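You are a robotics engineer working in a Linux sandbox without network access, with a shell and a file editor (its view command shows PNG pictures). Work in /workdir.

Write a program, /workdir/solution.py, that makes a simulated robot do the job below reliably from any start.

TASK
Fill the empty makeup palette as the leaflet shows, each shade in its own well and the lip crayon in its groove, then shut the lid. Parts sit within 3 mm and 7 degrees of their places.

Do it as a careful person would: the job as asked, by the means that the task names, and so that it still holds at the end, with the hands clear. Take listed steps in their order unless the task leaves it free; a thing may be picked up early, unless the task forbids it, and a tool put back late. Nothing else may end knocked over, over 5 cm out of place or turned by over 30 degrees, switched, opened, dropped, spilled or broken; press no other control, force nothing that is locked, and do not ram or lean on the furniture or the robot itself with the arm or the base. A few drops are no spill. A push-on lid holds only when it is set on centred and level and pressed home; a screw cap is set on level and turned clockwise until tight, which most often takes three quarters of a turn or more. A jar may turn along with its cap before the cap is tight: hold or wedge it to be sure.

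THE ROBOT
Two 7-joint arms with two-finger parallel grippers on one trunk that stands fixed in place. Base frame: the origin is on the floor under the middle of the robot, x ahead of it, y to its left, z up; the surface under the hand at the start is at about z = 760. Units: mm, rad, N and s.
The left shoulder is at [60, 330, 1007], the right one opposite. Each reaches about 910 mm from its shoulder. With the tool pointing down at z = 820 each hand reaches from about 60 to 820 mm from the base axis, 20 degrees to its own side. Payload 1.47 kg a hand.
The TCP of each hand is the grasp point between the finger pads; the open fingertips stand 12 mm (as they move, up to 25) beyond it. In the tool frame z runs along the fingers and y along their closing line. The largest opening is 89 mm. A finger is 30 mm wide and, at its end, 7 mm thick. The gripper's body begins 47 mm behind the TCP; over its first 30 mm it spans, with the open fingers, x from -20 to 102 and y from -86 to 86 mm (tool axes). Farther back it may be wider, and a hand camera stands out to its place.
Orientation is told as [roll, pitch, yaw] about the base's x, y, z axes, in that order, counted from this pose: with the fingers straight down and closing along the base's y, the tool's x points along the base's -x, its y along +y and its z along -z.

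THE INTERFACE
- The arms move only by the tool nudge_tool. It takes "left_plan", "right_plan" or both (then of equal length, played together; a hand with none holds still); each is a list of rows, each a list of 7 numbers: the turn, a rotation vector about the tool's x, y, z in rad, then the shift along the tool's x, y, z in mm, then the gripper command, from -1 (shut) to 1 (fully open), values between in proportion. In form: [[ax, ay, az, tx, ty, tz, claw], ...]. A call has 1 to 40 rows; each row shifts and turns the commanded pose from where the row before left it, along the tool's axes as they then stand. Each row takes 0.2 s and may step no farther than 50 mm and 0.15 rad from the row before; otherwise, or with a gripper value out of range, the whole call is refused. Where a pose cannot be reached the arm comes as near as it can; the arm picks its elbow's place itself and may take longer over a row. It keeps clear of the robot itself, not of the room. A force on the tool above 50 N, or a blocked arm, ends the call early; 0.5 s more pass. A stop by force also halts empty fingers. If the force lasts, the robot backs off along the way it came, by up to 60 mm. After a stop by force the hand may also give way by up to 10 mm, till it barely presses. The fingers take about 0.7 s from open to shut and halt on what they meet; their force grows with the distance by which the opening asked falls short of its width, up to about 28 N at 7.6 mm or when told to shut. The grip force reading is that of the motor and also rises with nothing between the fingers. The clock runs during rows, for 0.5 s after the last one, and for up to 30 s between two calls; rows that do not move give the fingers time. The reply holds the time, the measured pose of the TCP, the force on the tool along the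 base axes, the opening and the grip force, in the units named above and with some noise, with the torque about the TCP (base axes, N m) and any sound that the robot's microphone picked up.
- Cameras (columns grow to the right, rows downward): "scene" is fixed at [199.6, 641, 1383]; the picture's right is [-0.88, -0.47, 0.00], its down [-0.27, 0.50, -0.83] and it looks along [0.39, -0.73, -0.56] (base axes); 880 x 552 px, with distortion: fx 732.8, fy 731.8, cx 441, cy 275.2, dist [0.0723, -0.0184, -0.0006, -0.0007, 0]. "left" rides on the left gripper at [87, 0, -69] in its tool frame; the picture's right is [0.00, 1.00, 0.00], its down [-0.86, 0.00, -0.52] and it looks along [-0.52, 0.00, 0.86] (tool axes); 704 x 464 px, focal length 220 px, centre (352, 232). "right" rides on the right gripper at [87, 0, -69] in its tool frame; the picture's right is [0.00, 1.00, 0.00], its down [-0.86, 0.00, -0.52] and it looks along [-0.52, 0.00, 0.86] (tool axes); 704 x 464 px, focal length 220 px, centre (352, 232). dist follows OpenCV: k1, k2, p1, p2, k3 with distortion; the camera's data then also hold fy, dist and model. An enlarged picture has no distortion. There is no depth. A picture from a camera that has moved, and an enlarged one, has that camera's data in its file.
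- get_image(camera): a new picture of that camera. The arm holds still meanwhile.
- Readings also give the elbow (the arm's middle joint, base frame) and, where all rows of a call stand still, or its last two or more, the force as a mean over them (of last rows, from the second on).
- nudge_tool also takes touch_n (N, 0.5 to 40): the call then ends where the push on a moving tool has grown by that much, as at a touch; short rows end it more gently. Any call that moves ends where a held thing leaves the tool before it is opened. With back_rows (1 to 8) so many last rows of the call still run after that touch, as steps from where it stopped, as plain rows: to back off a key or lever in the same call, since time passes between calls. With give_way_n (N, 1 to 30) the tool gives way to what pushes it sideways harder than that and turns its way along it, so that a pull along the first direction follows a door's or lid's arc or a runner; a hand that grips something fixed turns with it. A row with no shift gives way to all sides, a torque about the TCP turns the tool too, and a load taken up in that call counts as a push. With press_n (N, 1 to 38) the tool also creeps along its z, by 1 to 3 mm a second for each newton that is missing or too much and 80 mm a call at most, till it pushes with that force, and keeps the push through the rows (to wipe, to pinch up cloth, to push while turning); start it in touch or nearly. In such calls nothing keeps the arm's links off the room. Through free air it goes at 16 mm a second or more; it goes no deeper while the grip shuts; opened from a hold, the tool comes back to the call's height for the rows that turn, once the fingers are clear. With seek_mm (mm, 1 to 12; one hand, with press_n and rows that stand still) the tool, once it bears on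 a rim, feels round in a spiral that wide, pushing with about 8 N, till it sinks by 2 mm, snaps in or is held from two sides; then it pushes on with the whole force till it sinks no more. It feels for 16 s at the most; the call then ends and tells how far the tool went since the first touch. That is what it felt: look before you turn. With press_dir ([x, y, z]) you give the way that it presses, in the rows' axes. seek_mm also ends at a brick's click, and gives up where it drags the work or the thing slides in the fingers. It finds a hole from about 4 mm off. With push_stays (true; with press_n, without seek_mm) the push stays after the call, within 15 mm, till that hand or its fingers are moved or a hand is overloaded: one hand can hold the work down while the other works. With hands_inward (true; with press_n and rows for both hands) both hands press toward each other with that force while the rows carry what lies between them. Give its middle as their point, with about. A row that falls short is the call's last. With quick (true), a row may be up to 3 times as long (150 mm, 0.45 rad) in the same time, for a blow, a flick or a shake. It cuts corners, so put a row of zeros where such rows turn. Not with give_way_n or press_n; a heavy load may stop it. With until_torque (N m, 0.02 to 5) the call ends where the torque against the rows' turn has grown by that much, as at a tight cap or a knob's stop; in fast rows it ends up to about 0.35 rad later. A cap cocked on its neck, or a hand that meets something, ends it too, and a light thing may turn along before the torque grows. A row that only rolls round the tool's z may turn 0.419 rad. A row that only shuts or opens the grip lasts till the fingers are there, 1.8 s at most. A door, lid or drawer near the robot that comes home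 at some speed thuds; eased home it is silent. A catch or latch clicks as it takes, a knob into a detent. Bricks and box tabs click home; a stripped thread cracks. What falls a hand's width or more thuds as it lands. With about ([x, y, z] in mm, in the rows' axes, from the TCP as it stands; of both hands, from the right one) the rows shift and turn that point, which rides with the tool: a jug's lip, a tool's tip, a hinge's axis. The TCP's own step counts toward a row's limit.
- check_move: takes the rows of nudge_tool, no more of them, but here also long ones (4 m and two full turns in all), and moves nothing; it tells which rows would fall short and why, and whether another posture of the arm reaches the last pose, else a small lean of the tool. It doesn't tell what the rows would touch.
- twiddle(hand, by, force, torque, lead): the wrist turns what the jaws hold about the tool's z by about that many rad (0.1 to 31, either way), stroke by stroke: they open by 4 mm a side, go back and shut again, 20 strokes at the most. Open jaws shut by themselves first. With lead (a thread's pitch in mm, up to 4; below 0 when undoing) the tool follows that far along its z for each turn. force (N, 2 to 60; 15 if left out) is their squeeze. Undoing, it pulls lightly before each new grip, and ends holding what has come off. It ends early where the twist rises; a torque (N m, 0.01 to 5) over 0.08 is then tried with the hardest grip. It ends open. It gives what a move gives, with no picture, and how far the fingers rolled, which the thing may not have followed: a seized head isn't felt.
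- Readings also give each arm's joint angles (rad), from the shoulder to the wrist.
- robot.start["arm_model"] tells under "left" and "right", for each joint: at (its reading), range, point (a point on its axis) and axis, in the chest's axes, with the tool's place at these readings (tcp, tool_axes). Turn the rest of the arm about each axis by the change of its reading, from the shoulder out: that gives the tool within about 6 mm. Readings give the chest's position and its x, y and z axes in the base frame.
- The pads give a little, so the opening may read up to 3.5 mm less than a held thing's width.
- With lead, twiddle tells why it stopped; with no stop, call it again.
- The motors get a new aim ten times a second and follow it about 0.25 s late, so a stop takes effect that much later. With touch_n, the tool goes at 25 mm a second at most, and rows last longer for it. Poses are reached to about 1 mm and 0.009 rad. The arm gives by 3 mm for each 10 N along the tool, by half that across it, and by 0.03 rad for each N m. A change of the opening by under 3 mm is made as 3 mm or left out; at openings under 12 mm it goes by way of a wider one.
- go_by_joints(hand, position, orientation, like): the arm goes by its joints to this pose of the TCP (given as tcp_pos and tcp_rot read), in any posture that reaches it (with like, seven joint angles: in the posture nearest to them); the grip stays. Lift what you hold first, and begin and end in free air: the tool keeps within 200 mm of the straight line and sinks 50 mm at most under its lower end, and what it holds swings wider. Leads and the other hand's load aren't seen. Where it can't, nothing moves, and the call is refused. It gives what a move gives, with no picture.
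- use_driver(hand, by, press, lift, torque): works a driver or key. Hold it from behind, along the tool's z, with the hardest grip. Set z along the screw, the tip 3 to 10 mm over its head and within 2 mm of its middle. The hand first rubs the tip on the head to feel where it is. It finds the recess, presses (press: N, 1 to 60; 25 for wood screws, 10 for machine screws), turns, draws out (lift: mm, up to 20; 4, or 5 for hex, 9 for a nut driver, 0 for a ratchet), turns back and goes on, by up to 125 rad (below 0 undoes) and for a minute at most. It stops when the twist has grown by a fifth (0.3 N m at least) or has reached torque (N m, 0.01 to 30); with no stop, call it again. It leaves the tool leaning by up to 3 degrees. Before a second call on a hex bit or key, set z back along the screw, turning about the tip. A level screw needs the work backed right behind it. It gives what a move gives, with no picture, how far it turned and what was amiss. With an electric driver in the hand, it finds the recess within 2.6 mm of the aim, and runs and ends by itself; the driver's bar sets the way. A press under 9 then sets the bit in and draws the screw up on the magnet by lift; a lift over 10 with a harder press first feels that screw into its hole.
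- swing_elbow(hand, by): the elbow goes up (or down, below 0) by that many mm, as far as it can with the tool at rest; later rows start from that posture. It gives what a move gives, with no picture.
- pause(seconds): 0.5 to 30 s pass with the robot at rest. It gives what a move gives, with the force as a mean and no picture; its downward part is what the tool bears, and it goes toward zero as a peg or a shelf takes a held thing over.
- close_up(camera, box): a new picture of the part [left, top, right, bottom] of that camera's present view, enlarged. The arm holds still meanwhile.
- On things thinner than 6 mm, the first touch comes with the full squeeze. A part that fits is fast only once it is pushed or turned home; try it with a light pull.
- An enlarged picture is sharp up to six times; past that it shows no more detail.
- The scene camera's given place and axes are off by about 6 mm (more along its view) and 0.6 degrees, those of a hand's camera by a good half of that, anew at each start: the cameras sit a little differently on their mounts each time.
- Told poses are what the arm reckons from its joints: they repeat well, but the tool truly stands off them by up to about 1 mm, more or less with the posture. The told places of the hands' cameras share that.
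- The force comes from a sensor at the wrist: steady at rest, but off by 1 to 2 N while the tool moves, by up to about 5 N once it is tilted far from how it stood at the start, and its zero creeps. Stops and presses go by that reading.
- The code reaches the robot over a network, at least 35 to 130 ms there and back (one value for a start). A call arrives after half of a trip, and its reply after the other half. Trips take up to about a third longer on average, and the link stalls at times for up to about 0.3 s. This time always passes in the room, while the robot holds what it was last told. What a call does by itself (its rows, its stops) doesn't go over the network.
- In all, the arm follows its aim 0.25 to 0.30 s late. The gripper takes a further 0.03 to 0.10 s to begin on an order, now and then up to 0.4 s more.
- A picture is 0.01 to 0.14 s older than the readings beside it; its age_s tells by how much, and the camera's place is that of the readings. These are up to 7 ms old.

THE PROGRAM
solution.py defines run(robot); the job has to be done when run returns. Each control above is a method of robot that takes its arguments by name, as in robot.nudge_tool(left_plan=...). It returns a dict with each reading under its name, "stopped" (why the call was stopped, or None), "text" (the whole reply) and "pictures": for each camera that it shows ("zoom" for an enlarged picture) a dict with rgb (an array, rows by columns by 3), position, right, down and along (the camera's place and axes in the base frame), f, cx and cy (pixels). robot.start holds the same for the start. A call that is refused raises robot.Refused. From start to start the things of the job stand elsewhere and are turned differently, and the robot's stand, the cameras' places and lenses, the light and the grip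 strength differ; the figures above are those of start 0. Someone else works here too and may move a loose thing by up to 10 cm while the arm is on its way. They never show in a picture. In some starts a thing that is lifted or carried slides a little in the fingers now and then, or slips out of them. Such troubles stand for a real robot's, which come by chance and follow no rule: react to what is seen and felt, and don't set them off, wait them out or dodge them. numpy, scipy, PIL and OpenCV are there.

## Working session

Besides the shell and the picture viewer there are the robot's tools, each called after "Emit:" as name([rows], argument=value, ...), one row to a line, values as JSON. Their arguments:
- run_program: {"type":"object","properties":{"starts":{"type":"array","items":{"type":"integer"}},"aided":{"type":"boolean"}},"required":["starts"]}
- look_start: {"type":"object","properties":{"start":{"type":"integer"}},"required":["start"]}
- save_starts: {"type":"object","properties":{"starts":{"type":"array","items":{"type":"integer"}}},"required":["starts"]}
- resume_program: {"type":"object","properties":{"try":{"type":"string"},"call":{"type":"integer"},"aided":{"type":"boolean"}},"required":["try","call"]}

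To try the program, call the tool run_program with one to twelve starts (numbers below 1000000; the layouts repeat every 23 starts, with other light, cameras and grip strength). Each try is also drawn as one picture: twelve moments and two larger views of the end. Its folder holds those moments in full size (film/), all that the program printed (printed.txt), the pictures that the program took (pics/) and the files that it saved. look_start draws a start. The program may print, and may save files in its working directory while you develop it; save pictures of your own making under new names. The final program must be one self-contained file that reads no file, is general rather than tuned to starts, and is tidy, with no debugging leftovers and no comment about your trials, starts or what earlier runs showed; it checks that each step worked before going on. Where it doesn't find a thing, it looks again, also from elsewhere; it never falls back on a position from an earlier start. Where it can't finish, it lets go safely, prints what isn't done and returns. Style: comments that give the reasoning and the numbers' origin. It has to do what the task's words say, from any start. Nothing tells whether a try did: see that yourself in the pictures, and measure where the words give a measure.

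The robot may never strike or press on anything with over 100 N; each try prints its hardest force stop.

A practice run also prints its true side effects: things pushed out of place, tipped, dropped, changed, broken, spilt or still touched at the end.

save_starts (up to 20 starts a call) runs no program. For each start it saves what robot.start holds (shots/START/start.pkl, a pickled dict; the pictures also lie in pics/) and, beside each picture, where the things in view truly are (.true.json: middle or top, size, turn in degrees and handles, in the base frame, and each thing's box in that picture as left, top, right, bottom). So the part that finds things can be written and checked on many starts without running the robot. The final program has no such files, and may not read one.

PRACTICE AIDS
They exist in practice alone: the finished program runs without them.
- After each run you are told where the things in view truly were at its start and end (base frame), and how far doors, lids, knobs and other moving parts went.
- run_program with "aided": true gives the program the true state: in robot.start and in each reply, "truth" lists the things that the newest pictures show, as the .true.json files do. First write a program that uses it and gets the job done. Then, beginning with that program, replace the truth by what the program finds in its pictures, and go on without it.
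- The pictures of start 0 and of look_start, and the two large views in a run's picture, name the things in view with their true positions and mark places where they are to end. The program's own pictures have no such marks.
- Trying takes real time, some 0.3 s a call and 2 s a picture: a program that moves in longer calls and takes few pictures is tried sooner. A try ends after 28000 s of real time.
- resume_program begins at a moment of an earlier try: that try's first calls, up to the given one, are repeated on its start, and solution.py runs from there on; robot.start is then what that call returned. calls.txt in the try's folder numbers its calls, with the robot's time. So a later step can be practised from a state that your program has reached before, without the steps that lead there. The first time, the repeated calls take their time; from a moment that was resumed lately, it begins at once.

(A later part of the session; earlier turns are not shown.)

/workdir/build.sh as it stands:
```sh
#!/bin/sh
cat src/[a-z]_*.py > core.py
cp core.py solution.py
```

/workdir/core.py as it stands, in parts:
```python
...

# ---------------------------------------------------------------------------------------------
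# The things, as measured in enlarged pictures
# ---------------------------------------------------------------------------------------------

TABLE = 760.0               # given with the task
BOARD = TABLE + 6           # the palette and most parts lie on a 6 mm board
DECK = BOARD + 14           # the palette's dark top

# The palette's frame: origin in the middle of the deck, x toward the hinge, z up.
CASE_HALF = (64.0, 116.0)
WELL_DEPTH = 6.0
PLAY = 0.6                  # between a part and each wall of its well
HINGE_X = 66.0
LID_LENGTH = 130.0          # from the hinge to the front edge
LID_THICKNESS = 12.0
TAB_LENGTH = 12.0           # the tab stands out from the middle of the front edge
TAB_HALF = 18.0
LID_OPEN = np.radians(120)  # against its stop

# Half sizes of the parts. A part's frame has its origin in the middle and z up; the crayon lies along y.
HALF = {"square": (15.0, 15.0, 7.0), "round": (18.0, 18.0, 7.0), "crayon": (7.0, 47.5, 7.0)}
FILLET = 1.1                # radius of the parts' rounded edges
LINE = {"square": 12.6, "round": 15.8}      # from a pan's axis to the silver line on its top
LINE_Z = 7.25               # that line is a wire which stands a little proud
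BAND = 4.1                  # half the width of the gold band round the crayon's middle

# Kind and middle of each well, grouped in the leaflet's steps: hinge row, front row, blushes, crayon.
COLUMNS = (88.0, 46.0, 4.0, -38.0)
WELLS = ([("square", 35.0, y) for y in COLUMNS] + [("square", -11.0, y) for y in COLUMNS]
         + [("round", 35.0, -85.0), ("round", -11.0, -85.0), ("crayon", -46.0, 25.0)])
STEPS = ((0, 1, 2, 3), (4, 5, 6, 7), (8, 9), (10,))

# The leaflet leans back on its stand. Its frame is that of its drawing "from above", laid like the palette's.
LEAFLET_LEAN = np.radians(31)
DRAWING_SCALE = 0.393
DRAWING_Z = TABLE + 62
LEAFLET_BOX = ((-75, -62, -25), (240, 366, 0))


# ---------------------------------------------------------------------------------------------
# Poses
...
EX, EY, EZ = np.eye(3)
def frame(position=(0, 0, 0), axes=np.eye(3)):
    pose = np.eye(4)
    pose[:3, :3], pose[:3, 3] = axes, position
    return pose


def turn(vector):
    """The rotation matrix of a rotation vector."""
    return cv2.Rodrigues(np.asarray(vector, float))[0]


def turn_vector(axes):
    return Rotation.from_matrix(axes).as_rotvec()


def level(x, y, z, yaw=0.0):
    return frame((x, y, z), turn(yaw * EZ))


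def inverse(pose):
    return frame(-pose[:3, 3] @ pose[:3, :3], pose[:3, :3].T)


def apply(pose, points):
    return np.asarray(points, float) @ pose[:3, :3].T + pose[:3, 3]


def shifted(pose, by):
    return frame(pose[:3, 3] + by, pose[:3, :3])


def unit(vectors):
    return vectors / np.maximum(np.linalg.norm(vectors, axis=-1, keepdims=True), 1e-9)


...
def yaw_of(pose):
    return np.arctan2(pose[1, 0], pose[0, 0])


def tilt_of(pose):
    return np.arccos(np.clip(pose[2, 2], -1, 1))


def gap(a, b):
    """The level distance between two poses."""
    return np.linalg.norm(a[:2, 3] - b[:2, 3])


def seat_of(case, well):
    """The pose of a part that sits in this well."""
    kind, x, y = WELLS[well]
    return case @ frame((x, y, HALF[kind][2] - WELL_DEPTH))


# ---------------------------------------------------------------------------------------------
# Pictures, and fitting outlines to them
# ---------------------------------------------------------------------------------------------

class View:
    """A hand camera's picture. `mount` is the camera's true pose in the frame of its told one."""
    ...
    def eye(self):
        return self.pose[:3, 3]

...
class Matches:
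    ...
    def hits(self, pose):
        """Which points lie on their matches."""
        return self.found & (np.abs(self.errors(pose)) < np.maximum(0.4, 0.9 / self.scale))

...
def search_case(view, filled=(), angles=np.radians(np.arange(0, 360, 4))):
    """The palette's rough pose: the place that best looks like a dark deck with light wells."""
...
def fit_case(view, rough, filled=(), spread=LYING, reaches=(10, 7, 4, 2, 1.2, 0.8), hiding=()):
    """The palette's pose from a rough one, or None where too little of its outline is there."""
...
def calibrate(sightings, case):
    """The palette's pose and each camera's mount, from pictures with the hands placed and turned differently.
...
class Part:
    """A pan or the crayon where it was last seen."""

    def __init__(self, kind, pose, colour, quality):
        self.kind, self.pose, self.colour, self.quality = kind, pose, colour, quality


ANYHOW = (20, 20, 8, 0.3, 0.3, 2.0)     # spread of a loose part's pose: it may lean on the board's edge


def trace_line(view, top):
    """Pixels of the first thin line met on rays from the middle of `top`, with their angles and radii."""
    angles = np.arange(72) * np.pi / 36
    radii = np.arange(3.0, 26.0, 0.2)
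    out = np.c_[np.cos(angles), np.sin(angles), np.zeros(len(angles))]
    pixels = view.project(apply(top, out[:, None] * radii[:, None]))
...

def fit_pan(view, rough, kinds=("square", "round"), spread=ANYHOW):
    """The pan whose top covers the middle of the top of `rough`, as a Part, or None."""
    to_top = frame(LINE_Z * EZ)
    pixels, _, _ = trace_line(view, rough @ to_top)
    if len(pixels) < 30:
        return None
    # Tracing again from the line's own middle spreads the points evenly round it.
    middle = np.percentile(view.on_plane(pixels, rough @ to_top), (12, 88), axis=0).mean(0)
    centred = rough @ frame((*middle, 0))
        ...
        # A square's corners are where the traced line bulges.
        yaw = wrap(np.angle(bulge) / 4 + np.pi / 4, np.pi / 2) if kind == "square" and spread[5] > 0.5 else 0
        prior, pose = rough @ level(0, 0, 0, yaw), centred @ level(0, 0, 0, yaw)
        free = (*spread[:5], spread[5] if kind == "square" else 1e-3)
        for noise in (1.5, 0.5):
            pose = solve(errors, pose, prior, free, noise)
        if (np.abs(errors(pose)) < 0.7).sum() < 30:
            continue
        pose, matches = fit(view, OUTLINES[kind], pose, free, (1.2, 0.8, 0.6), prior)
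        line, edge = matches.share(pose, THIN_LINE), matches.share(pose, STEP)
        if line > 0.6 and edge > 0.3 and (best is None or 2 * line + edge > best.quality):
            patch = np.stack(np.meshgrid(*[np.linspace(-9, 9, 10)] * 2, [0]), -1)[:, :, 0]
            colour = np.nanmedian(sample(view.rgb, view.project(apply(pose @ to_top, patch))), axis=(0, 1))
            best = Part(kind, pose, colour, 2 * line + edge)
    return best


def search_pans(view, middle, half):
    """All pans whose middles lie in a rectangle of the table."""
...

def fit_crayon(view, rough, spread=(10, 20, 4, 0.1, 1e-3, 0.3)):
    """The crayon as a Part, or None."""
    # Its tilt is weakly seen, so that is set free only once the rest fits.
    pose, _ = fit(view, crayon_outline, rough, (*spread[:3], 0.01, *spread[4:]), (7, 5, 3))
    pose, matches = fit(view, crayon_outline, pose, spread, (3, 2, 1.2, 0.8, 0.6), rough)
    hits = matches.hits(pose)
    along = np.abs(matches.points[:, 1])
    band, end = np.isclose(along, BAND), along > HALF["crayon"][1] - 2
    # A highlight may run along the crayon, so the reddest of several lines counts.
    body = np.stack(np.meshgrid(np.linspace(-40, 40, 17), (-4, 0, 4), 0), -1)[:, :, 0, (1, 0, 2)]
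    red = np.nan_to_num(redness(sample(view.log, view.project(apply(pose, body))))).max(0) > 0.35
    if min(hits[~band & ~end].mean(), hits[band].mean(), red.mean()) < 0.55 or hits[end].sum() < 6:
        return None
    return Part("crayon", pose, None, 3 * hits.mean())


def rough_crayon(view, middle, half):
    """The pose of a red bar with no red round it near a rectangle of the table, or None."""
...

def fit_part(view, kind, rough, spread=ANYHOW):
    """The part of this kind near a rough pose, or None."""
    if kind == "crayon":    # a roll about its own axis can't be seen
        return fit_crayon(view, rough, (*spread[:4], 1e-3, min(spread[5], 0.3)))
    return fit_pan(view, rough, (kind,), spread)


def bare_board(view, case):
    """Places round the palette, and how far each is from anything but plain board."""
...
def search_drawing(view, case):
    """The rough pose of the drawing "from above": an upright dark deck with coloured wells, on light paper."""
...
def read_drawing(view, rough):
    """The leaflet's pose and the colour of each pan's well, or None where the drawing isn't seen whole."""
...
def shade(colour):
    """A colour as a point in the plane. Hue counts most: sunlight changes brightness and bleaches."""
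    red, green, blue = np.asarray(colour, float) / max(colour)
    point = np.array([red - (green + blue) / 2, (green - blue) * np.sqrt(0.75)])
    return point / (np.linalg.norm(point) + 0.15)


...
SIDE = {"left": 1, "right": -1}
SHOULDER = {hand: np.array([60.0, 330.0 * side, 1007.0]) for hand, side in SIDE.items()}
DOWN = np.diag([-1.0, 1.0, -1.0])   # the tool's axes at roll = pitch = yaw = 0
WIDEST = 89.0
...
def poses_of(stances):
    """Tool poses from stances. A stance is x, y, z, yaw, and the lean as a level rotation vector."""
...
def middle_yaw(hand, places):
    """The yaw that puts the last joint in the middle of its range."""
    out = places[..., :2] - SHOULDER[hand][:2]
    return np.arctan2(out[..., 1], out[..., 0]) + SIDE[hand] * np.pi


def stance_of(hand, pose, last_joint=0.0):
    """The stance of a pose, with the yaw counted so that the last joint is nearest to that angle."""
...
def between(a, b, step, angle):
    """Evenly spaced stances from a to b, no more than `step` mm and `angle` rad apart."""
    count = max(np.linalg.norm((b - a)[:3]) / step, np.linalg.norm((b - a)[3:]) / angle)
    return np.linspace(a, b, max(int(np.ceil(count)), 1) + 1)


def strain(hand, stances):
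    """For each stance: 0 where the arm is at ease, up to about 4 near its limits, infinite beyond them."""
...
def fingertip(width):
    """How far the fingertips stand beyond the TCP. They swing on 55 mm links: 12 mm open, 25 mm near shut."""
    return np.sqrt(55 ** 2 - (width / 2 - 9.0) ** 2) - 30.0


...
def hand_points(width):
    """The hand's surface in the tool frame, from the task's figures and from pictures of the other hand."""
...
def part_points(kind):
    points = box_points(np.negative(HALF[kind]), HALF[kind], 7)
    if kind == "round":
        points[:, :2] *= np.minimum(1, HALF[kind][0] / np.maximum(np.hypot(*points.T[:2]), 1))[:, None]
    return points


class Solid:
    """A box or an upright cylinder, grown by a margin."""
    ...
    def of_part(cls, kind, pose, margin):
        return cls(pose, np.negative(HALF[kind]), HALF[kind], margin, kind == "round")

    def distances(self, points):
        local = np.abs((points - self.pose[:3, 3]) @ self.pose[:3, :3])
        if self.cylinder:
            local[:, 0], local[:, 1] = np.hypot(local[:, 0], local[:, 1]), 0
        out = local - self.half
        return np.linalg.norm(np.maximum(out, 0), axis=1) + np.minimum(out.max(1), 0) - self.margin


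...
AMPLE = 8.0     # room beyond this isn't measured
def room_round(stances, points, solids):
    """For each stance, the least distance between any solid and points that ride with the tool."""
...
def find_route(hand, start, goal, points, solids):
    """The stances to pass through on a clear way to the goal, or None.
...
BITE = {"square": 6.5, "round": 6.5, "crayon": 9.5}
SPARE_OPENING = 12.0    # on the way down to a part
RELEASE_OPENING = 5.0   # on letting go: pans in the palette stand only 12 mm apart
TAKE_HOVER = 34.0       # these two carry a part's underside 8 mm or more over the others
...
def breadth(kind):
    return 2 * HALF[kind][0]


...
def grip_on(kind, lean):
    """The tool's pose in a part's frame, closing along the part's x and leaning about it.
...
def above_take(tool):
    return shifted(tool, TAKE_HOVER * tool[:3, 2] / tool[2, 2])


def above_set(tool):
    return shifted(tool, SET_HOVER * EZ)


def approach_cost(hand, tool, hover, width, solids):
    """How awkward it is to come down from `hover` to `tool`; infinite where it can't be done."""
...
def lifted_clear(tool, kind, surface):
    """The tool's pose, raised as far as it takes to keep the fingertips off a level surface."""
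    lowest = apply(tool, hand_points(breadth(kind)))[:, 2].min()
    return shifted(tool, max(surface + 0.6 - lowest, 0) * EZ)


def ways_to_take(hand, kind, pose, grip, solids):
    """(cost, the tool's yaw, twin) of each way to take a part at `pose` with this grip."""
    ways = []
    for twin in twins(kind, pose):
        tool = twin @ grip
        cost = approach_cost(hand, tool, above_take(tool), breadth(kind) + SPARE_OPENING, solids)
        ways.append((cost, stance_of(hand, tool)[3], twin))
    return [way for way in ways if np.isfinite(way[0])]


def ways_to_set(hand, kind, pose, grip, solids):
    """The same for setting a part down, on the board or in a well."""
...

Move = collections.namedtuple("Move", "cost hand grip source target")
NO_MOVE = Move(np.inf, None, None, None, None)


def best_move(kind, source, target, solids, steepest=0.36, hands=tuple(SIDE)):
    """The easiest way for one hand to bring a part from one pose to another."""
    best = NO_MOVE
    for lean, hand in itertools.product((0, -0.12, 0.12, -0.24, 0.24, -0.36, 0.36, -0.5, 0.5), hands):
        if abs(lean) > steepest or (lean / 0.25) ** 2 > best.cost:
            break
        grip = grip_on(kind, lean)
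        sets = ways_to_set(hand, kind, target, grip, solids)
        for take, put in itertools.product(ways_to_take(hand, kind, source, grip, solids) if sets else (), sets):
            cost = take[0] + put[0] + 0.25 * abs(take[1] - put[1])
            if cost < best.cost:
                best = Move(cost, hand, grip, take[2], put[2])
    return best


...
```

```bash
cd /workdir; python - <<'E'
def sub(p, pairs):
    s=open(p).read()
    for a,b in pairs:
        assert a in s, (p,a)
        s=s.replace(a,b)
    open(p,'w').write(s)

sub('src/a_head.py',[('''STEPS = ((0, 1, 2, 3), (4, 5, 6, 7), (8, 9), (10,))
''',''),
("# Kind and middle of each well, grouped in the leaflet's steps:","# Kind and middle of each well, in the order of the leaflet's steps:"),
('''LID_OPEN = np.radians(120)  # against its stop
''','''LID_OPEN = np.radians(120)  # against its stop
LID_UPRIGHT = np.radians(85)    # here its weight is right over the hinge
'''),
('''    return case @ frame((x, y, HALF[kind][2] - WELL_DEPTH))
''','''    return case @ frame((x, y, HALF[kind][2] - WELL_DEPTH))


def lid_pose(case, angle):
    """The lid's frame: origin on the hinge, x from the tab toward the hinge, z out through the glass."""
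    return case @ frame((HINGE_X, 0, 0), turn(angle * EY))
''')])

sub('src/c_find.py',[('''    def __init__(self, kind, pose, colour, quality):
        self.kind, self.pose, self.colour, self.quality = kind, pose, colour, quality
''','''    def __init__(self, kind, pose, colour, quality):
        self.kind, self.pose, self.quality = kind, pose, quality
        # A colour that sunlight has burnt out tells little.
        self.shade, self.weight = shade(colour), 1.0 if max(colour) < 245 else 0.1
        self.colour = colour

    def absorb(self, seen):
        """Take in a new sighting of the same part."""
        DUMP2.append((id(self), self.colour, seen.colour, seen.pose[:3, 3]))
        self.pose, self.weight = seen.pose, self.weight + seen.weight
        self.shade = self.shade + (seen.shade - self.shade) * seen.weight / self.weight
'''),
('''def fit_pan(view, rough, kinds=("square", "round"), spread=ANYHOW):''','''def fit_pan(view, rough, kinds=("square", "round"), spread=ANYHOW, hiding=()):'''),
("(1.2, 0.8, 0.6), prior)","(1.2, 0.8, 0.6), prior, hiding)"),
("def fit_crayon(view, rough, spread=(10, 20, 4, 0.1, 1e-3, 0.3)):","def fit_crayon(view, rough, spread=(10, 20, 4, 0.1, 1e-3, 0.3), hiding=()):"),
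("(7, 5, 3))","(7, 5, 3), hiding=hiding)"),
("(3, 2, 1.2, 0.8, 0.6), rough)","(3, 2, 1.2, 0.8, 0.6), rough, hiding)"),
('''Part("crayon", pose, None, 3 * hits.mean())''','''Part("crayon", pose, (1, 1, 1), 3 * hits.mean())     # there is only one, so its shade doesn't matter'''),
("def fit_part(view, kind, rough, spread=ANYHOW):","def fit_part(view, kind, rough, spread=ANYHOW, hiding=()):"),
("min(spread[5], 0.3)))","min(spread[5], 0.3)), hiding)"),
("(kind,), spread)","(kind,), spread, hiding)"),
])

sub('src/e_plan.py',[('''SPARE_OPENING = 12.0    # on the way down to a part
''','''SPARE_OPENINGS = (12.0, 6.0)    # on the way down to a part: where there is room, and in a tight place
'''),
("def ways_to_take(hand, kind, pose, grip, solids):","def ways_to_take(hand, kind, pose, grip, opening, solids):"),
("breadth(kind) + SPARE_OPENING, solids)","opening, solids)"),
('''"cost hand grip source target")
NO_MOVE = Move(np.inf, None, None, None, None)''','''"cost hand grip opening source target")
NO_MOVE = Move(np.inf, None, None, None, None, None)
LEANS = (0, -0.12, 0.12, -0.24, 0.24, -0.36, 0.36, -0.5, 0.5)'''),
])
s=open('src/e_plan.py').read()
s=s[:s.index("def best_move")]+'''def best_move(kind, source, target, solids):
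    """The easiest way for one hand to bring a part from one pose to another."""
    best = NO_MOVE
    for opening, extra in zip(np.add(SPARE_OPENINGS, breadth(kind)), (0, 4)):
        for lean, hand in itertools.product(LEANS, SIDE):
            if extra + (lean / 0.25) ** 2 > best.cost:
                break
            grip = grip_on(kind, lean)
            sets = ways_to_set(hand, kind, target, grip, solids)
            takes = ways_to_take(hand, kind, source, grip, opening, solids) if sets else ()
            for take, put in itertools.product(takes, sets):
                cost = extra + take[0] + put[0] + 0.25 * abs(take[1] - put[1])
                if cost < best.cost:
                    best = Move(cost, hand, grip, opening, take[2], put[2])
    return best


def can_take(kind, pose, solids):
    return any(ways_to_take(hand, kind, pose, grip_on(kind, lean), breadth(kind) + SPARE_OPENINGS[-1], solids)
               for lean, hand in itertools.product(LEANS, SIDE))


# ---------------------------------------------------------------------------------------------
# Ways to move the lid
# ---------------------------------------------------------------------------------------------

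def on_tab(lid, axes, closing):
    """The tool's pose in which the shut fingers just bear on the tab, reaching 10 mm down it."""
    points = hand_points(0) @ axes.T @ lid[:3, :3]
    tips = points[hand_points(0)[:, 2] > fingertip(0) - 0.1]
    leading = tips[tips[:, 2].argmin() if closing else tips[:, 2].argmax()]
    x = -(LID_LENGTH + TAB_LENGTH - 10) - leading[0]
    beside = points[points[:, 0] + x > -(LID_LENGTH + TAB_LENGTH), 2]
    return frame(apply(lid, (x, 0, LID_THICKNESS - beside.min() if closing else -beside.max())), axes)


def easiest_path(path_for, solids):
    """The hand and stances of the easiest path of shut fingers, which path_for(tool axes) gives as poses."""
    best = (np.inf, None, None)
    for lean, hand, yaw in itertools.product((0, 0.12, 0.24, 0.36, 0.44, 0.52, 0.6), SIDE, np.arange(8) * np.pi / 4):
        place = path_for(DOWN)[0][:3, 3]
        sideways = np.cross(unit((place - SHOULDER[hand]) * (1, 1, 0)), EZ)
        stances = np.array([stance_of(hand, pose) for pose in path_for(turn(lean * sideways) @ turn(yaw * EZ) @ DOWN)])
        cost = strain(hand, stances).max() + (lean / 0.25) ** 2 + abs(np.sin(2 * yaw)) + abs(stances[0, 3]) / 4
        if cost < best[0] and np.ptp(stances[:, 3]) < 1 and room_round(stances, hand_points(0), solids).min() > 0:
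            best = (cost, hand, stances)
    return best[1:]
'''
open('src/e_plan.py','w').write(s)

open('src/f_arm.py','w').write('''

# ---------------------------------------------------------------------------------------------
# An arm
# ---------------------------------------------------------------------------------------------

class Trouble(Exception):
    """A step didn't work out. The job looks again and tries anew."""


class Arm:
    def __init__(self, robot, hand):
        self.robot, self.hand, self.reply = robot, hand, robot.start
        self.aim = self.stance      # the commanded pose, from which a call's rows go on
        self.lag = np.zeros(6)      # how far it lately stayed behind its aim, on average
        self.opening = WIDEST       # as asked
        self.clicked = False
        self.part = None            # what it holds,
        self.held = None            # that part's pose in the tool's frame,
        self.taken_at = None        # and the tool's pose as it gripped
        self.mount = np.eye(4)
        self.first_view = View(robot.start["pictures"][hand], self.mount)
        self.camera = inverse(self.pose) @ self.first_view.told

    def reading(self, name):
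        return self.reply[f"{self.hand}_{name}"]

    @property
    def pose(self):
        return frame(self.reading("tcp_pos"), Rotation.from_euler("xyz", self.reading("tcp_rot")).as_matrix() @ DOWN)

    @property
    def stance(self):
        return stance_of(self.hand, self.pose, self.reading("joint angles")[6])

    @property
    def width(self):
        return self.reading("gripper_width")

    @property
    def splay(self):
        """How far the elbow is swung aside: the third joint reads 0 with the elbow on top."""
        return abs(self.reading("joint angles")[2])

    def play(self, stances, **options):
        """Go through these stances, one a row. Gives why the robot stopped early, or None."""
        for first in range(0, len(stances), 40):
            poses = poses_of([self.aim, *stances[first:first + 40]])
            steps = [inverse(a) @ b for a, b in zip(poses, poses[1:])]
            claw = 2 * self.opening / WIDEST - 1
            rows = [np.r_[turn_vector(step[:3, :3]), step[:3, 3], claw].tolist() for step in steps]
            self.reply = self.robot.nudge_tool(**{self.hand + "_plan": rows}, **options)
            self.clicked |= any("heard" in line and "click" in line for line in self.reply["text"].splitlines())
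            self.aim = np.array(stances[first:first + 40][-1])
            if "heard" in self.reply["text"]:
                say("   ", [line for line in self.reply["text"].splitlines() if "heard" in line], self.reply["time"])
            if self.reply["stopped"] or "press_n" in options:
                self.aim, self.lag = self.stance, np.zeros(6)
                return self.reply["stopped"]
            self.lag = (self.lag + np.clip(self.aim - self.stance, -1.5, 1.5)) / 2
        return None

    def move(self, goal, step, rest=0, **options):
        """Go straight to a stance in rows of at most `step` mm, and stay there for `rest` rows."""
        stances = between(self.aim, goal, step, np.clip(0.004 * step, 0.02, 0.135))
        return self.play([*stances[1:], *[goal] * rest], **options)

    def creep(self, pose, step, **options):
        """A short move that allows for the half millimetre by which the arm stays behind its aim."""
        return self.move(stance_of(self.hand, pose, self.reading("joint angles")[6]) + self.lag, step, **options)

    def press(self, force, **options):
        """Push straight down."""
        return self.play([self.aim] * 3, press_n=force, press_dir=(-self.pose[2, :3]).tolist(), **options)

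    def travel(self, route, step):
        """Follow a route, halting at each corner so that it isn't cut."""
        for goal in route:
            # An arm that sets out with its elbow aside winds its shoulder up against a stop.
            if self.splay > 0.45:
                self.reply = self.robot.swing_elbow(hand=self.hand, by=150)
            stopped = self.move(goal, step, rest=2)
            if stopped:
                raise Trouble(f"the {self.hand} arm was {stopped}")
            off = self.stance - goal
            if np.linalg.norm(off[:3]) > 5 or np.linalg.norm(off[3:]) > 0.05:
                say("short", goal, off, self.reading("joint angles"), self.reply["text"][-300:])
                self.aim = self.stance
                raise Trouble(f"the {self.hand} arm fell short")

    def open_to(self, opening):
        if opening != self.opening:
            self.opening = opening
            self.play([self.aim] * 2)

    def grips(self, kind):
        """Whether the shut fingers stand at this part's breadth. The pads give by up to 3.5 mm."""
        return self.opening == 0 and abs(self.width - breadth(kind) + 1) < 3

    def look(self, point, zoom):
        """An enlarged picture round a point."""
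        size = np.array(self.first_view.rgb.shape[1::-1])
        local = apply(inverse(self.pose @ self.camera @ self.mount), point)
        middle = local[:2] / max(local[2], 1) * self.first_view.f + self.first_view.centre
        half = size / zoom / 2
        middle = np.clip(middle, half, size - half)
        box = np.r_[middle - half, middle + half].round().astype(int).tolist()
        return View(self.robot.close_up(camera=self.hand, box=box)["pictures"]["zoom"], self.mount)

    def fingers(self):
        """The fingers as solids, for what they hide."""
        inner, tip = self.width / 2, fingertip(self.width)
        return [Solid(self.pose, (-16, low, -45), (16, low + 14, tip), 1.5) for low in (inner, -inner - 14)]
''')

open('src/g_scene.py','w').write('''

# ---------------------------------------------------------------------------------------------
# What is known of the table, and getting to know it
# ---------------------------------------------------------------------------------------------

HIGH = 965.0            # from here the fingertips pass 20 mm over the upright lid's tab
SAME_SHADE = 0.4        # a pan and its drawing differ by less
NEAR_ITS_PLACE = (8, 8, 0.7, 0.004, 0.004, 0.05)    # the palette slides easily, but stays level


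class Scene:
    def __init__(self, robot):
        self.robot = robot
        self.arms = {hand: Arm(robot, hand) for hand in SIDE}
        self.case = self.leaflet = None
        self.lid = LID_OPEN
        self.shades = None      # the shade that belongs in each well
        self.loose = []         # the parts that lie about or are held
        self.seated = {}        # the part in each filled well

    def deck(self, margin=0.0):
        return Solid(self.case, (-CASE_HALF[0], -CASE_HALF[1], BOARD - DECK), (*CASE_HALF, 0), margin)

    def on_deck(self, part):
        return self.deck().distances(part.pose[None, :3, 3] - 7 * EZ)[0] < 16 and part.pose[2, 3] > DECK - 3

    def lid_solids(self, angle):
        pose = lid_pose(self.case, angle)
        return [Solid(pose, (-LID_LENGTH, -CASE_HALF[1], 0), (0, CASE_HALF[1], LID_THICKNESS), 4),
                Solid(pose, (-LID_LENGTH - TAB_LENGTH, -TAB_HALF, 0), (-LID_LENGTH, TAB_HALF, LID_THICKNESS), 4)]

    def solids(self, without=(), margin=1.0, lid=None):
        """All that is in the way. The margins cover what isn't known of each thing and of the hand."""
        solids = [Solid(np.eye(4), (0, -900, TABLE - 50), (1200, 900, TABLE))]
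        if self.case is not None:
            solids.append(self.deck(margin - 1))
            if "lid" not in without:
                solids += self.lid_solids(self.lid if lid is None else lid)
        if self.leaflet is not None:
            solids.append(Solid(self.leaflet, *LEAFLET_BOX, 8))
        solids += [Solid.of_part(WELLS[well][0], seat_of(self.case, well), margin) for well in self.seated]
        return solids + [Solid.of_part(part.kind, part.pose, margin) for part in self.loose if part not in without]

    def follow(self, arm, goal):
        """Go to a stance by a clear way."""
        points = hand_points(arm.opening)
        if arm.part is not None:
            points = np.vstack([hand_points(breadth(arm.part.kind)), apply(arm.held, part_points(arm.part.kind))])
        route = find_route(arm.hand, arm.aim, goal, points, self.solids(without=[arm.part], margin=4))
        if route is None:
            raise Trouble(f"there is no clear way for the {arm.hand} hand")
        arm.travel(route, 45 if arm.part is None else 30)

    def park(self, arm):
        """Put a hand high and out at its own side."""
        place = np.array([400, 440 * SIDE[arm.hand], 1020.0])
        if np.linalg.norm(arm.aim[:3] - place) > 10:
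            middle = middle_yaw(arm.hand, place)
            self.follow(arm, np.r_[place, middle + np.clip(arm.aim[3] - middle, -2.6, 2.6), 0, 0])

    def go(self, arm, pose):
        """Go to a pose by a clear way, with the other hand out of it."""
        for other in self.arms.values():
            # Only near its shoulder can an arm bring a wound-up elbow back on top.
            if other is not arm or (arm.splay > 1.3 and arm.part is None):
                self.park(other)
        self.follow(arm, stance_of(arm.hand, pose))

    def overlook(self, point, zoom, offset=(20, 0), z=HIGH, yaw=0.0, pitch=0.0, hands=tuple(SIDE)):
        """A picture of a point from about `offset` beside it. The camera rides 87 mm behind the tool."""
        options = []
        for hand, back, turned, lean in itertools.product(hands, (-50, 0, 50, 100), (0, 0.3, 0.6, 0.9), (0, 0.2, 0.4)):
            place = np.array([point[0] + offset[0] - back, point[1] + offset[1], z])
            sideways = np.cross(unit((place - SHOULDER[hand]) * (1, 1, 0)), EZ)
            axes = turn(lean * sideways) @ turn((yaw + turned) * SIDE[hand] * EZ) @ turn(pitch * EY) @ DOWN
            stance = stance_of(hand, frame(place, axes))
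            # The hand stays with its camera toward the robot, so that it needn't spin between pictures.
            spin = abs(stance[3] - (yaw + turned) * SIDE[hand]) > 1
            far = max(-place[1] * SIDE[hand], 0) / 100
            cost = strain(hand, stance)[0] + abs(back) / 40 + turned + 4 * lean + far + 10 * spin
            options.append((cost, hand, stance))
        for cost, hand, stance in sorted(options, key=lambda option: option[0]):
            arm = self.arms[hand]
            if np.isfinite(cost) and room_round(stance, hand_points(arm.opening), self.solids())[0] >= AMPLE:
                self.go(arm, poses_of(stance)[0])
                return arm.look(point, zoom)
        raise Trouble("there is no place to look from")

    def find_case(self):
        """Find the palette anywhere on the table."""
        def views():
            if self.case is None:
                yield from (arm.first_view for arm in self.arms.values())
            else:
                yield self.overlook(self.case[:3, 3], 1.5, offset=(-20, 0), z=1000)
            for x, y in ((620, 0), (680, -120), (680, 120), (520, -120), (520, 120)):
                yield self.overlook((x, y, DECK), 1.3, offset=(-60, 0), z=1000)

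        # A palette that is nearly full looks much the same from both sides, but it won't have turned far.
        angles = np.radians(np.arange(0, 360, 4))
        if self.seated:
            angles = yaw_of(self.case) + np.radians(np.arange(-60, 61, 4))
        for view in views():
            rough = search_case(view, self.seated, angles)
            pose = fit_case(view, rough, self.seated, (20, 20, 5, 0.01, 0.01, 0.3))
            if pose is not None:
                self.case = level(*pose[:2, 3], DECK, yaw_of(pose))
                return
        raise Trouble("the palette isn't in sight")

    def track_case(self, view, hiding):
        """The palette's pose as this close picture shows it."""
        hiding = hiding + [Solid.of_part(WELLS[w][0], seat_of(self.case, w), 1.5) for w in self.seated]
        pose = fit_case(view, self.case, self.seated, NEAR_ITS_PLACE, (8, 4, 2, 1.2, 0.8, 0.6), hiding)
        if pose is None:
            raise Trouble("the palette isn't where it was")
        e = inverse(self.case) @ pose
        say("   case", e[:3, 3], np.degrees(turn_vector(e[:3, :3])))
        self.case = level(*pose[:2, 3], DECK, yaw_of(pose))
        return level(*pose[:3, 3], yaw_of(pose))

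    def find_lid(self):
        view = self.overlook(self.case[:3, 3] + 40 * (self.case[:3, 0] + EZ), 1.3, offset=(-60, 0), z=1020)
        DUMP3.append((view.rgb.astype(np.uint8), view.told, view.pose, view.f, view.centre, self.case, self.lid))

    def calibrate_cameras(self):
        """Look at the palette from three places with each hand, one of them with the hand turned."""
        sightings = {hand: [] for hand in SIDE}
        for hand, side in SIDE.items():
            for offset, z, yaw in (((-20, 130), 1000, 0), ((-20, -30), 1000, 0), ((0, 10), HIGH, 1.5),
                                   ((-40, 60), HIGH, 0.8), ((20, 60), HIGH, 1.2)):
                if len(sightings[hand]) < 3:
                    view = self.overlook(self.case[:3, 3], 2.0, (offset[0], offset[1] * side), z, yaw, hands=[hand])
                    pose = fit_case(view, self.case, (), (20, 20, 10, 0.03, 0.03, 0.1))
                    if pose is not None:
                        sightings[hand].append((view.told, inverse(view.pose) @ pose))
            if len(sightings[hand]) < 3:
                raise Trouble("the palette isn't where it was")
        self.case, mounts = calibrate(sightings, self.case)
        for hand, mount in mounts.items():
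            self.arms[hand].mount = mount

    def read_leaflet(self):
        """Read the leaflet behind the palette. From high up the lid's glass doesn't mirror the table."""
        behind = self.case[:3, 3] + (170, 0, 70)
        for hand, offset, z in (("right", (-190, -20), 1040), ("right", (-150, -70), 1060), ("left", (-190, 10), 1040),
                                ("right", (-230, -120), 1000), ("left", (-150, 90), 1080)):
            view = self.overlook(behind, 1.8, offset, z, pitch=-0.35, hands=[hand])
            rough = search_drawing(view, self.case)
            reading = read_drawing(self.arms[hand].look(rough[:3, 3], 5), rough)
            if reading is not None:
                self.leaflet = reading[0]
                self.shades = [shade(colour) for colour in reading[1]] + [np.zeros(2)]
                DUMP2.append(("leaflet", reading[1]))
                return
        raise Trouble("the leaflet can't be read")

    def match(self, parts, wells):
        """Share parts out among wells, all at once. Gives {well: (part, how far off its shade is)}."""
        costs = np.array([[np.square(part.shade - self.shades[well]).sum() * min(0.2 + part.weight, 1)
                           + 100 * (part.kind != WELLS[well][0]) for well in wells] for part in parts])
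        pairs = zip(*linear_sum_assignment(costs.reshape(len(parts), len(wells))))
        return {wells[j]: (parts[i], np.sqrt(costs[i, j])) for i, j in pairs if costs[i, j] < 100}

    def empty_wells(self):
        return [well for well in range(len(WELLS)) if well not in self.seated]

    def allotted(self):
        """The loose part that belongs in each empty well."""
        return {well: part for well, (part, _) in self.match(self.loose, self.empty_wells()).items()}

    def all_found(self):
        wells = self.empty_wells()
        return sum(off < SAME_SHADE for _, off in self.match(self.loose, wells).values()) == len(wells)

    def note(self, found):
        """Add a sighting to what is known."""
        if any(np.linalg.norm(found.pose[:3, 3] - seat_of(self.case, well)[:3, 3]) < 8 for well in self.seated):
            return
        if not TABLE + 2 < found.pose[2, 3] < DECK + 30 or tilt_of(found.pose) > 0.8:
            return
        for part in self.loose:
            if part.kind == found.kind and (gap(part.pose, found.pose) < 14 or part.kind == "crayon"):
                return part.absorb(found)
        self.loose.append(found)

    def scan(self, near=None):
        """Look for loose parts patch by patch; with `near`, nearest first and no longer than needed.

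        A pan's silver line shows from about 3 pixels a mm on, which makes a patch 110 by 170 mm.
        Each round covers more ground, from other places.
        """
        rounds = (((-168, -56, 56), (-252, -84, 84, 252), (20, 0)),
                  ((-220, -110, 0, 110), (-336, -168, 0, 168, 336), (-30, 40)),
                  ((-168, -56, 56, 168), (-420, -252, -84, 84, 252, 420), (70, -40)))
        for xs, ys, offset in rounds:
            patches = [self.case[:2, 3] + (x, y) for i, y in enumerate(ys) for x in xs[::(-1) ** i]]
            if near is not None:
                patches.sort(key=lambda patch: np.linalg.norm((patch - near[:2]) / (110, 170)))
            for patch in patches:
                view = self.overlook((*patch, BOARD + 10), 3.3, offset)
                found = search_pans(view, patch, (66, 95))
                if all(part.kind != "crayon" for part in (*self.loose, *self.seated.values())):
                    rough = rough_crayon(view, patch, (66, 95))
                    if rough is not None:
                        found.append(fit_crayon(self.overlook(rough[:3, 3], 3.3, offset), rough))
                for part in filter(None, found):
                    self.note(part)
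                if near is not None and self.all_found():
                    return
            say("  round done", {w: round(float(o), 2) for w, (_, o) in sorted(self.match(self.loose, self.empty_wells()).items())}, len(self.loose))
            if self.all_found():
                return
            near = self.case[:3, 3] if near is None else near
''')

open('src/h_job.py','w').write('''

# ---------------------------------------------------------------------------------------------
# The job
# ---------------------------------------------------------------------------------------------

IN_FINGERS = (1.0, 10, 5, 0.3, 0.02, 0.02)      # a held part can only slide and turn between the pads
EASY = 6.0      # a move that costs more is compared with going by way of a spot on the board


def sits(kind, seat, pose):
    """Whether a part lies on its well's floor. On the rim it would be 6 mm higher, or tipped by 4 degrees or more."""
    off = inverse(seat) @ pose
    tipped = abs(off[2, 1]) * 2.5 if kind == "crayon" else tilt_of(off)
    return np.linalg.norm(off[:2, 3]) < 2.5 and off[2, 3] < 2.5 and tipped < 0.09


class Job(Scene):
    def take(self, part, move):
        """Pick a part up. Gives False if it lies otherwise than planned for, and must be planned for anew."""
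        arm, kind = self.arms[move.hand], part.kind
        arm.opening = move.opening
        self.go(arm, above_take(move.source @ move.grip))
        view = arm.look(part.pose[:3, 3], 1.8 if kind == "crayon" else 3.5)
        seen = fit_part(view, kind, move.source, hiding=[self.deck()])
        if seen is None or seen.quality < 2.2 or min(seen.weight, part.weight) >= 1 and np.linalg.norm(seen.shade - part.shade) > 0.5:
            self.loose.remove(part)
            say("  not there", seen and seen.quality)
            self.scan(near=part.pose[:3, 3])
            return False
        change = inverse(move.source) @ seen.pose
        say("  take", move.hand, seen.pose[:3, 3], "change", change[:3, 3], np.degrees(turn_vector(change[:3, :3])), seen.quality)
        part.absorb(seen)
        tool = seen.pose @ move.grip
        hover = above_take(tool)
        if (np.linalg.norm(change[:3, 3]) > 8
                or np.isinf(approach_cost(arm.hand, tool, hover, arm.opening, self.solids(without=[part], margin=0.3)))):
            return False

        arm.creep(shifted(tool, 0.35 * (hover - tool)[:3, 3]), 10)
        arm.creep(tool, 3, touch_n=5)
        if arm.pose[2, 3] - tool[2, 3] > 3:
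            raise Trouble("the fingers met something on the way down")
        arm.open_to(0)
        if not arm.grips(kind):
            say("  width", arm.width)
            arm.open_to(move.opening)
            raise Trouble("the grip missed")
        arm.part, arm.held, arm.taken_at = part, inverse(move.grip), arm.pose
        if arm.creep(hover, 12):
            raise Trouble("the part slipped out")
        return True

    def measure_over_well(self, arm, well):
        """Measure the held part and the palette in one picture. Gives the palette's pose as the arm sees it."""
        kind, pose = arm.part.kind, arm.pose @ arm.held
        view = arm.look((pose[:3, 3] + seat_of(self.case, well)[:3, 3]) / 2, 1.9 if kind == "crayon" else 2.4)
        seen = fit_part(view, kind, pose, IN_FINGERS)
        if seen is None:
            raise Trouble("the part doesn't show in the fingers")
        d = inverse(pose) @ seen.pose
        say("  held", d[:3, 3], np.degrees(turn_vector(d[:3, :3])), seen.quality)
        arm.part.absorb(seen)
        arm.held = inverse(arm.pose) @ seen.pose
        if self.allotted().get(well) is not arm.part:
            raise Trouble("seen close up, the pan is of another shade")
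        return self.track_case(view, arm.fingers() + [Solid.of_part(kind, seen.pose, 1.5)])

    def insert(self, arm, well, place):
        """Lower the held part into its well; `place` is its pose there in the palette's frame."""
        kind = arm.part.kind
        # The crayon would hide its groove from the camera, so it waits a little to the front of it.
        aside = -16 * self.case[:3, 0] if kind == "crayon" else np.zeros(3)
        for _ in range(3):
            self.go(arm, shifted(above_set(self.case @ place @ inverse(arm.held)), aside))
            seat = self.measure_over_well(arm, well) @ place
            tool = seat @ inverse(arm.held)
            lowest = lifted_clear(tool, kind, seat[2, 3] + WELL_DEPTH - HALF[kind][2])
            width = breadth(kind) + RELEASE_OPENING
            solids = self.solids(without=[arm.part], margin=0.3)
            if (lowest[2, 3] - tool[2, 3] > WELL_DEPTH - 1.5
                    or np.isinf(approach_cost(arm.hand, shifted(lowest, EZ), above_set(lowest), width, solids))):
                raise Trouble("the part has slid too far in the fingers")
            # Each halt on the way down tells more about how far the arm stays behind its aim.
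            for height, step in ((10, 8), (5, 3), (1.5, 2)):
                if arm.creep(shifted(tool, (WELL_DEPTH + height) * EZ), step):
                    raise Trouble("the part slipped out")
            # With 6 N the rounded edges centre the part, or slide the loose palette under it.
            stopped = arm.creep(lowest, 1.2, touch_n=6)
            say("   in", (arm.pose - lowest)[:3, 3], "drop", (lowest - tool)[2, 3], arm.reading("force"), bool(stopped))
            if arm.pose[2, 3] - lowest[2, 3] > 2 and arm.grips(kind):
                arm.press(4, seek_mm=2.5)
                say("   seek", (arm.pose - lowest)[:3, 3], arm.reading("force"), arm.reply["stopped"])
            if arm.pose[2, 3] - lowest[2, 3] < 2 or not arm.grips(kind):
                return
            arm.creep(shifted(arm.pose, 12 * EZ), 6)
        raise Trouble("the part doesn't go into its well")

    def let_go(self, arm):
        arm.part.pose = arm.pose @ arm.held
        arm.open_to(breadth(arm.part.kind) + RELEASE_OPENING)
        arm.part = None
        arm.creep(shifted(arm.pose, 30 * EZ), 10)

    def check_seat(self, arm, part, well):
        """Look at a part that was let go in its well, and count it as seated if it is."""
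        view = arm.look(part.pose[:3, 3], 1.9 if part.kind == "crayon" else 2.4)
        seen = fit_part(view, part.kind, part.pose, hiding=[self.deck()])
        if seen is None:
            raise Trouble("the part doesn't show in its well")
        part.absorb(seen)
        self.seated[well] = part    # so that its well's outline isn't looked for
        try:
            seat = seat_of(self.track_case(view, arm.fingers()), well)
        finally:
            del self.seated[well]
        off = inverse(seat) @ seen.pose
        say("  seat", off[:3, 3], np.degrees(tilt_of(off)), seen.quality)
        if sits(part.kind, seat, seen.pose):
            self.seated[well] = part
            self.loose.remove(part)

    def set_down(self, arm, tool):
        """Lower the held part by touch, and let it go."""
        self.go(arm, shifted(tool, TAKE_HOVER * EZ))
        arm.creep(shifted(tool, 16 * EZ), 10)
        arm.creep(shifted(tool, -EZ), 2, touch_n=4)
        say("  down", (arm.pose - tool)[:3, 3], arm.reading("force"))
        self.let_go(arm)

    def by_way_of_a_spot(self, part, well):
        """(whole cost, first move) of setting a part on the board, from where a hand can bring it to its well."""
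        seat = seat_of(self.case, well)
        view = self.overlook(self.case[:3, 3] - (80, 0, 14), 1.15, offset=(-20, 0), z=1000)
        points, room = bare_board(view, self.case)
        now = self.solids(without=[part])
        then = self.solids(without=[part, *filter(self.on_deck, self.loose)], lid=LID_OPEN)
        spots = []
        for row, column in np.argwhere(room[::5, ::5] > (13 if part.kind == "crayon" else 24)) * 5:
            for yaw in (0, np.pi / 4, np.pi / 2, -np.pi / 4) if part.kind == "crayon" else (0,):
                pose = level(*points[row, column, :2], BOARD + 7, yaw)
                line = apply(pose, np.outer(np.linspace(-1, 1, 7) * (HALF[part.kind][1] - HALF[part.kind][0]), EY))
                cells = np.clip(((line - points[0, 0])[:, :2] / 2).round().astype(int), 0, np.subtract(room.shape, 1))
                if room[tuple(cells.T)].min() > 13:
                    way = gap(pose, part.pose) + gap(pose, seat)
                    spots.append((way / 100 + (pose[0, 3] - self.case[0, 3] + abs(pose[1, 3]) / 2) / 50
                                  - min(room[row, column], 35) / 5, pose))
        best, tried = (np.inf, NO_MOVE), []
        for _, pose in sorted(spots, key=lambda spot: spot[0]):
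            if best[0] < 3 or len(tried) >= (10 if np.isfinite(best[0]) else 40):
                break
            if any(gap(pose, other) < 25 and abs(yaw_of(pose) - yaw_of(other)) < 0.1 for other in tried):
                continue
            tried.append(pose)
            second = best_move(part.kind, pose, seat, then)
            if second.cost < best[0]:
                first = best_move(part.kind, part.pose, pose, now)
                if first.cost + second.cost < best[0]:
                    best = (first.cost + second.cost, first)
        return best

    def set_aside(self, part, well, below=np.inf):
        """Move a part to a better spot on the board, if that can be done for less than a cost."""
        cost, move = self.by_way_of_a_spot(part, well)
        say("  by spot", cost, move.hand, None if move.target is None else move.target[:3, 3])
        if cost < below and self.take(part, move):
            self.set_down(self.arms[move.hand], move.target @ move.grip)
        return cost < below

    def fill(self, well):
        """One step toward filling a well: bring its part there, or clear the way for that."""
        if well not in self.allotted():
            self.scan(near=self.case[:3, 3])
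        allotted = self.allotted()
        if well not in allotted:
            raise Trouble("its part isn't found")
        part, seat = allotted[well], seat_of(self.case, well)
        say("well", well, part.pose[:3, 3], part.shade - self.shades[well], part.weight, self.arms["left"].reply["time"], self.arms["right"].reply["time"])
        others = {w: other for w, other in allotted.items() if w != well}
        for w, other in others.items():
            if self.on_deck(other) and self.set_aside(other, w):
                return
        if not can_take(part.kind, part.pose, self.solids(without=[part], lid=LID_OPEN)):
            if can_take(part.kind, part.pose, self.solids(without=[part], lid=LID_UPRIGHT)):
                self.swing_lid(LID_UPRIGHT)     # it lies under the open lid
                blocker = well
            else:
                blocker = min(others, key=lambda w: gap(others[w].pose, part.pose), default=well)
            if gap(allotted[blocker].pose, part.pose) > 90 or not self.set_aside(allotted[blocker], blocker):
                raise Trouble("its part can't be reached")
            return
        self.swing_lid(LID_OPEN)
        move = best_move(part.kind, part.pose, seat, self.solids(without=[part]))
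        say("  direct", move.cost, move.hand, move.opening)
        if move.cost > EASY and self.set_aside(part, well, below=move.cost - 2):
            return
        if move is NO_MOVE:
            raise Trouble("its part can't be brought to its well")
        arm, place = self.arms[move.hand], inverse(self.case) @ move.target
        if self.take(part, move):
            self.insert(arm, well, place)
            self.let_go(arm)
            self.check_seat(arm, part, well)

    def swing_lid(self, to):
        """Push the lid by its tab with shut fingers, along its arc."""
        if abs(to - self.lid) < 0.1:
            return
        closing = to < self.lid
        run_up = 0.09 if closing else -0.09     # 12 mm short of the tab
        angles = np.linspace(self.lid + run_up, to, int(abs(self.lid + run_up - to) / 0.04) + 2)
        hand, stances = easiest_path(lambda axes: [on_tab(lid_pose(self.case, a), axes, closing) for a in angles],
                                     self.solids(without=["lid"]))
        if hand is None:
            raise Trouble("the lid can't be reached")
        say("lid", hand, stances[0], stances[-1])
        arm = self.arms[hand]
        arm.open_to(0)
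        self.go(arm, poses_of(stances[0])[0])
        stopped = arm.play(stances[1:], touch_n=8)
        say("  swung", stopped, arm.reading("force"))
        self.lid = to
        arm.move(arm.aim + np.r_[(stances[-4] - stances[-1])[:3], 0, 0, 0], 10)
        self.find_lid()

    def shut_lid(self):
        """Push the lid over, and press on its front edge until the catch clicks."""
        for arm in self.arms.values():
            arm.clicked = False
        self.swing_lid(0.3)
        spot = apply(self.case, (-CASE_HALF[0] + 8, 0, LID_THICKNESS))

        def lowest_point(axes):
            points = hand_points(0) @ axes.T
            return points[points[:, 2] < points[:, 2].min() + 0.5].mean(0)

        hand, stances = easiest_path(lambda axes: [frame(spot + z * EZ - lowest_point(axes), axes) for z in (50, -3)],
                                     self.solids(without=["lid"]))
        if hand is None:
            raise Trouble("the lid can't be reached")
        arm = self.arms[hand]
        arm.open_to(0)
        self.go(arm, poses_of(stances[0])[0])
        arm.move(stances[1], 4, touch_n=4)
        for force in (6, 12, 20, 29, 38):
            if not any(arm.clicked for arm in self.arms.values()):
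                arm.press(force)
            say("  press", force, arm.pose[2, 3] - stances[1][2] - 3, arm.reading("force"), arm.clicked)
        arm.move(stances[0], 15)
        self.lid = 0
        self.find_lid()

    def empty_hands(self):
        """Put back what a hand still holds. Gives the place where a part was last handled."""
        for arm in self.arms.values():
            part = arm.part
            if part is not None and arm.grips(part.kind):
                self.set_down(arm, arm.taken_at)
            elif part is not None:
                self.loose.remove(part)
                arm.part = None
                self.lost_at = arm.pose[:3, 3]
            if arm.pose[2, 3] < DECK + 50:
                arm.creep(shifted(arm.pose, 30 * EZ), 10)

    def run(self):
        self.find_case()
        self.calibrate_cameras()
        say("case", self.case[:3, 3], np.degrees(yaw_of(self.case)), [a.mount[:3, 3] for a in self.arms.values()])
        self.read_leaflet()
        self.find_lid()
        self.scan()
        for well in range(len(WELLS)):
            for _ in range(6):
                if well not in self.seated:
                    try:
                        self.fill(well)
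                    except Trouble as trouble:
                        say("TROUBLE", trouble)
                        self.lost_at = None
                        self.empty_hands()
                        self.find_case()
                        if self.lost_at is not None:
                            self.scan(near=self.lost_at)
        if not self.empty_wells():
            self.shut_lid()
        for arm in self.arms.values():
            self.park(arm)


def say(*items):
    print(*(np.round(item, 2) if isinstance(item, (float, np.ndarray, np.floating)) else item for item in items))


DUMP2, DUMP3 = [], []


def run(robot):
    np.set_printoptions(suppress=True, precision=2, linewidth=200)
    job = Job(robot)
    try:
        job.run()
    finally:
        import pickle
        pickle.dump(dict(colours=DUMP2, lids=DUMP3, seated={w: id(p) for w, p in job.seated.items()},
                         mounts={h: a.mount for h, a in job.arms.items()}, case=job.case), open("dump.pkl", "wb"))
        print("\\n" * 3000)
''')
E
rm src/g_job.py; sed -i 's/        print("\\n" \* 3000)/        print("seated", sorted(job.seated))/' src/h_job.py; tail -5 src/h_job.py; ./build.sh; python -m pyflakes core.py 2>&1 | head
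```

```text
    finally:
        import pickle
        pickle.dump(dict(colours=DUMP2, lids=DUMP3, seated={w: id(p) for w, p in job.seated.items()},
                         mounts={h: a.mount for h, a in job.arms.items()}, case=job.case), open("dump.pkl", "wb"))
        print("seated", sorted(job.seated))
python3.13: No module named pyflakes
```

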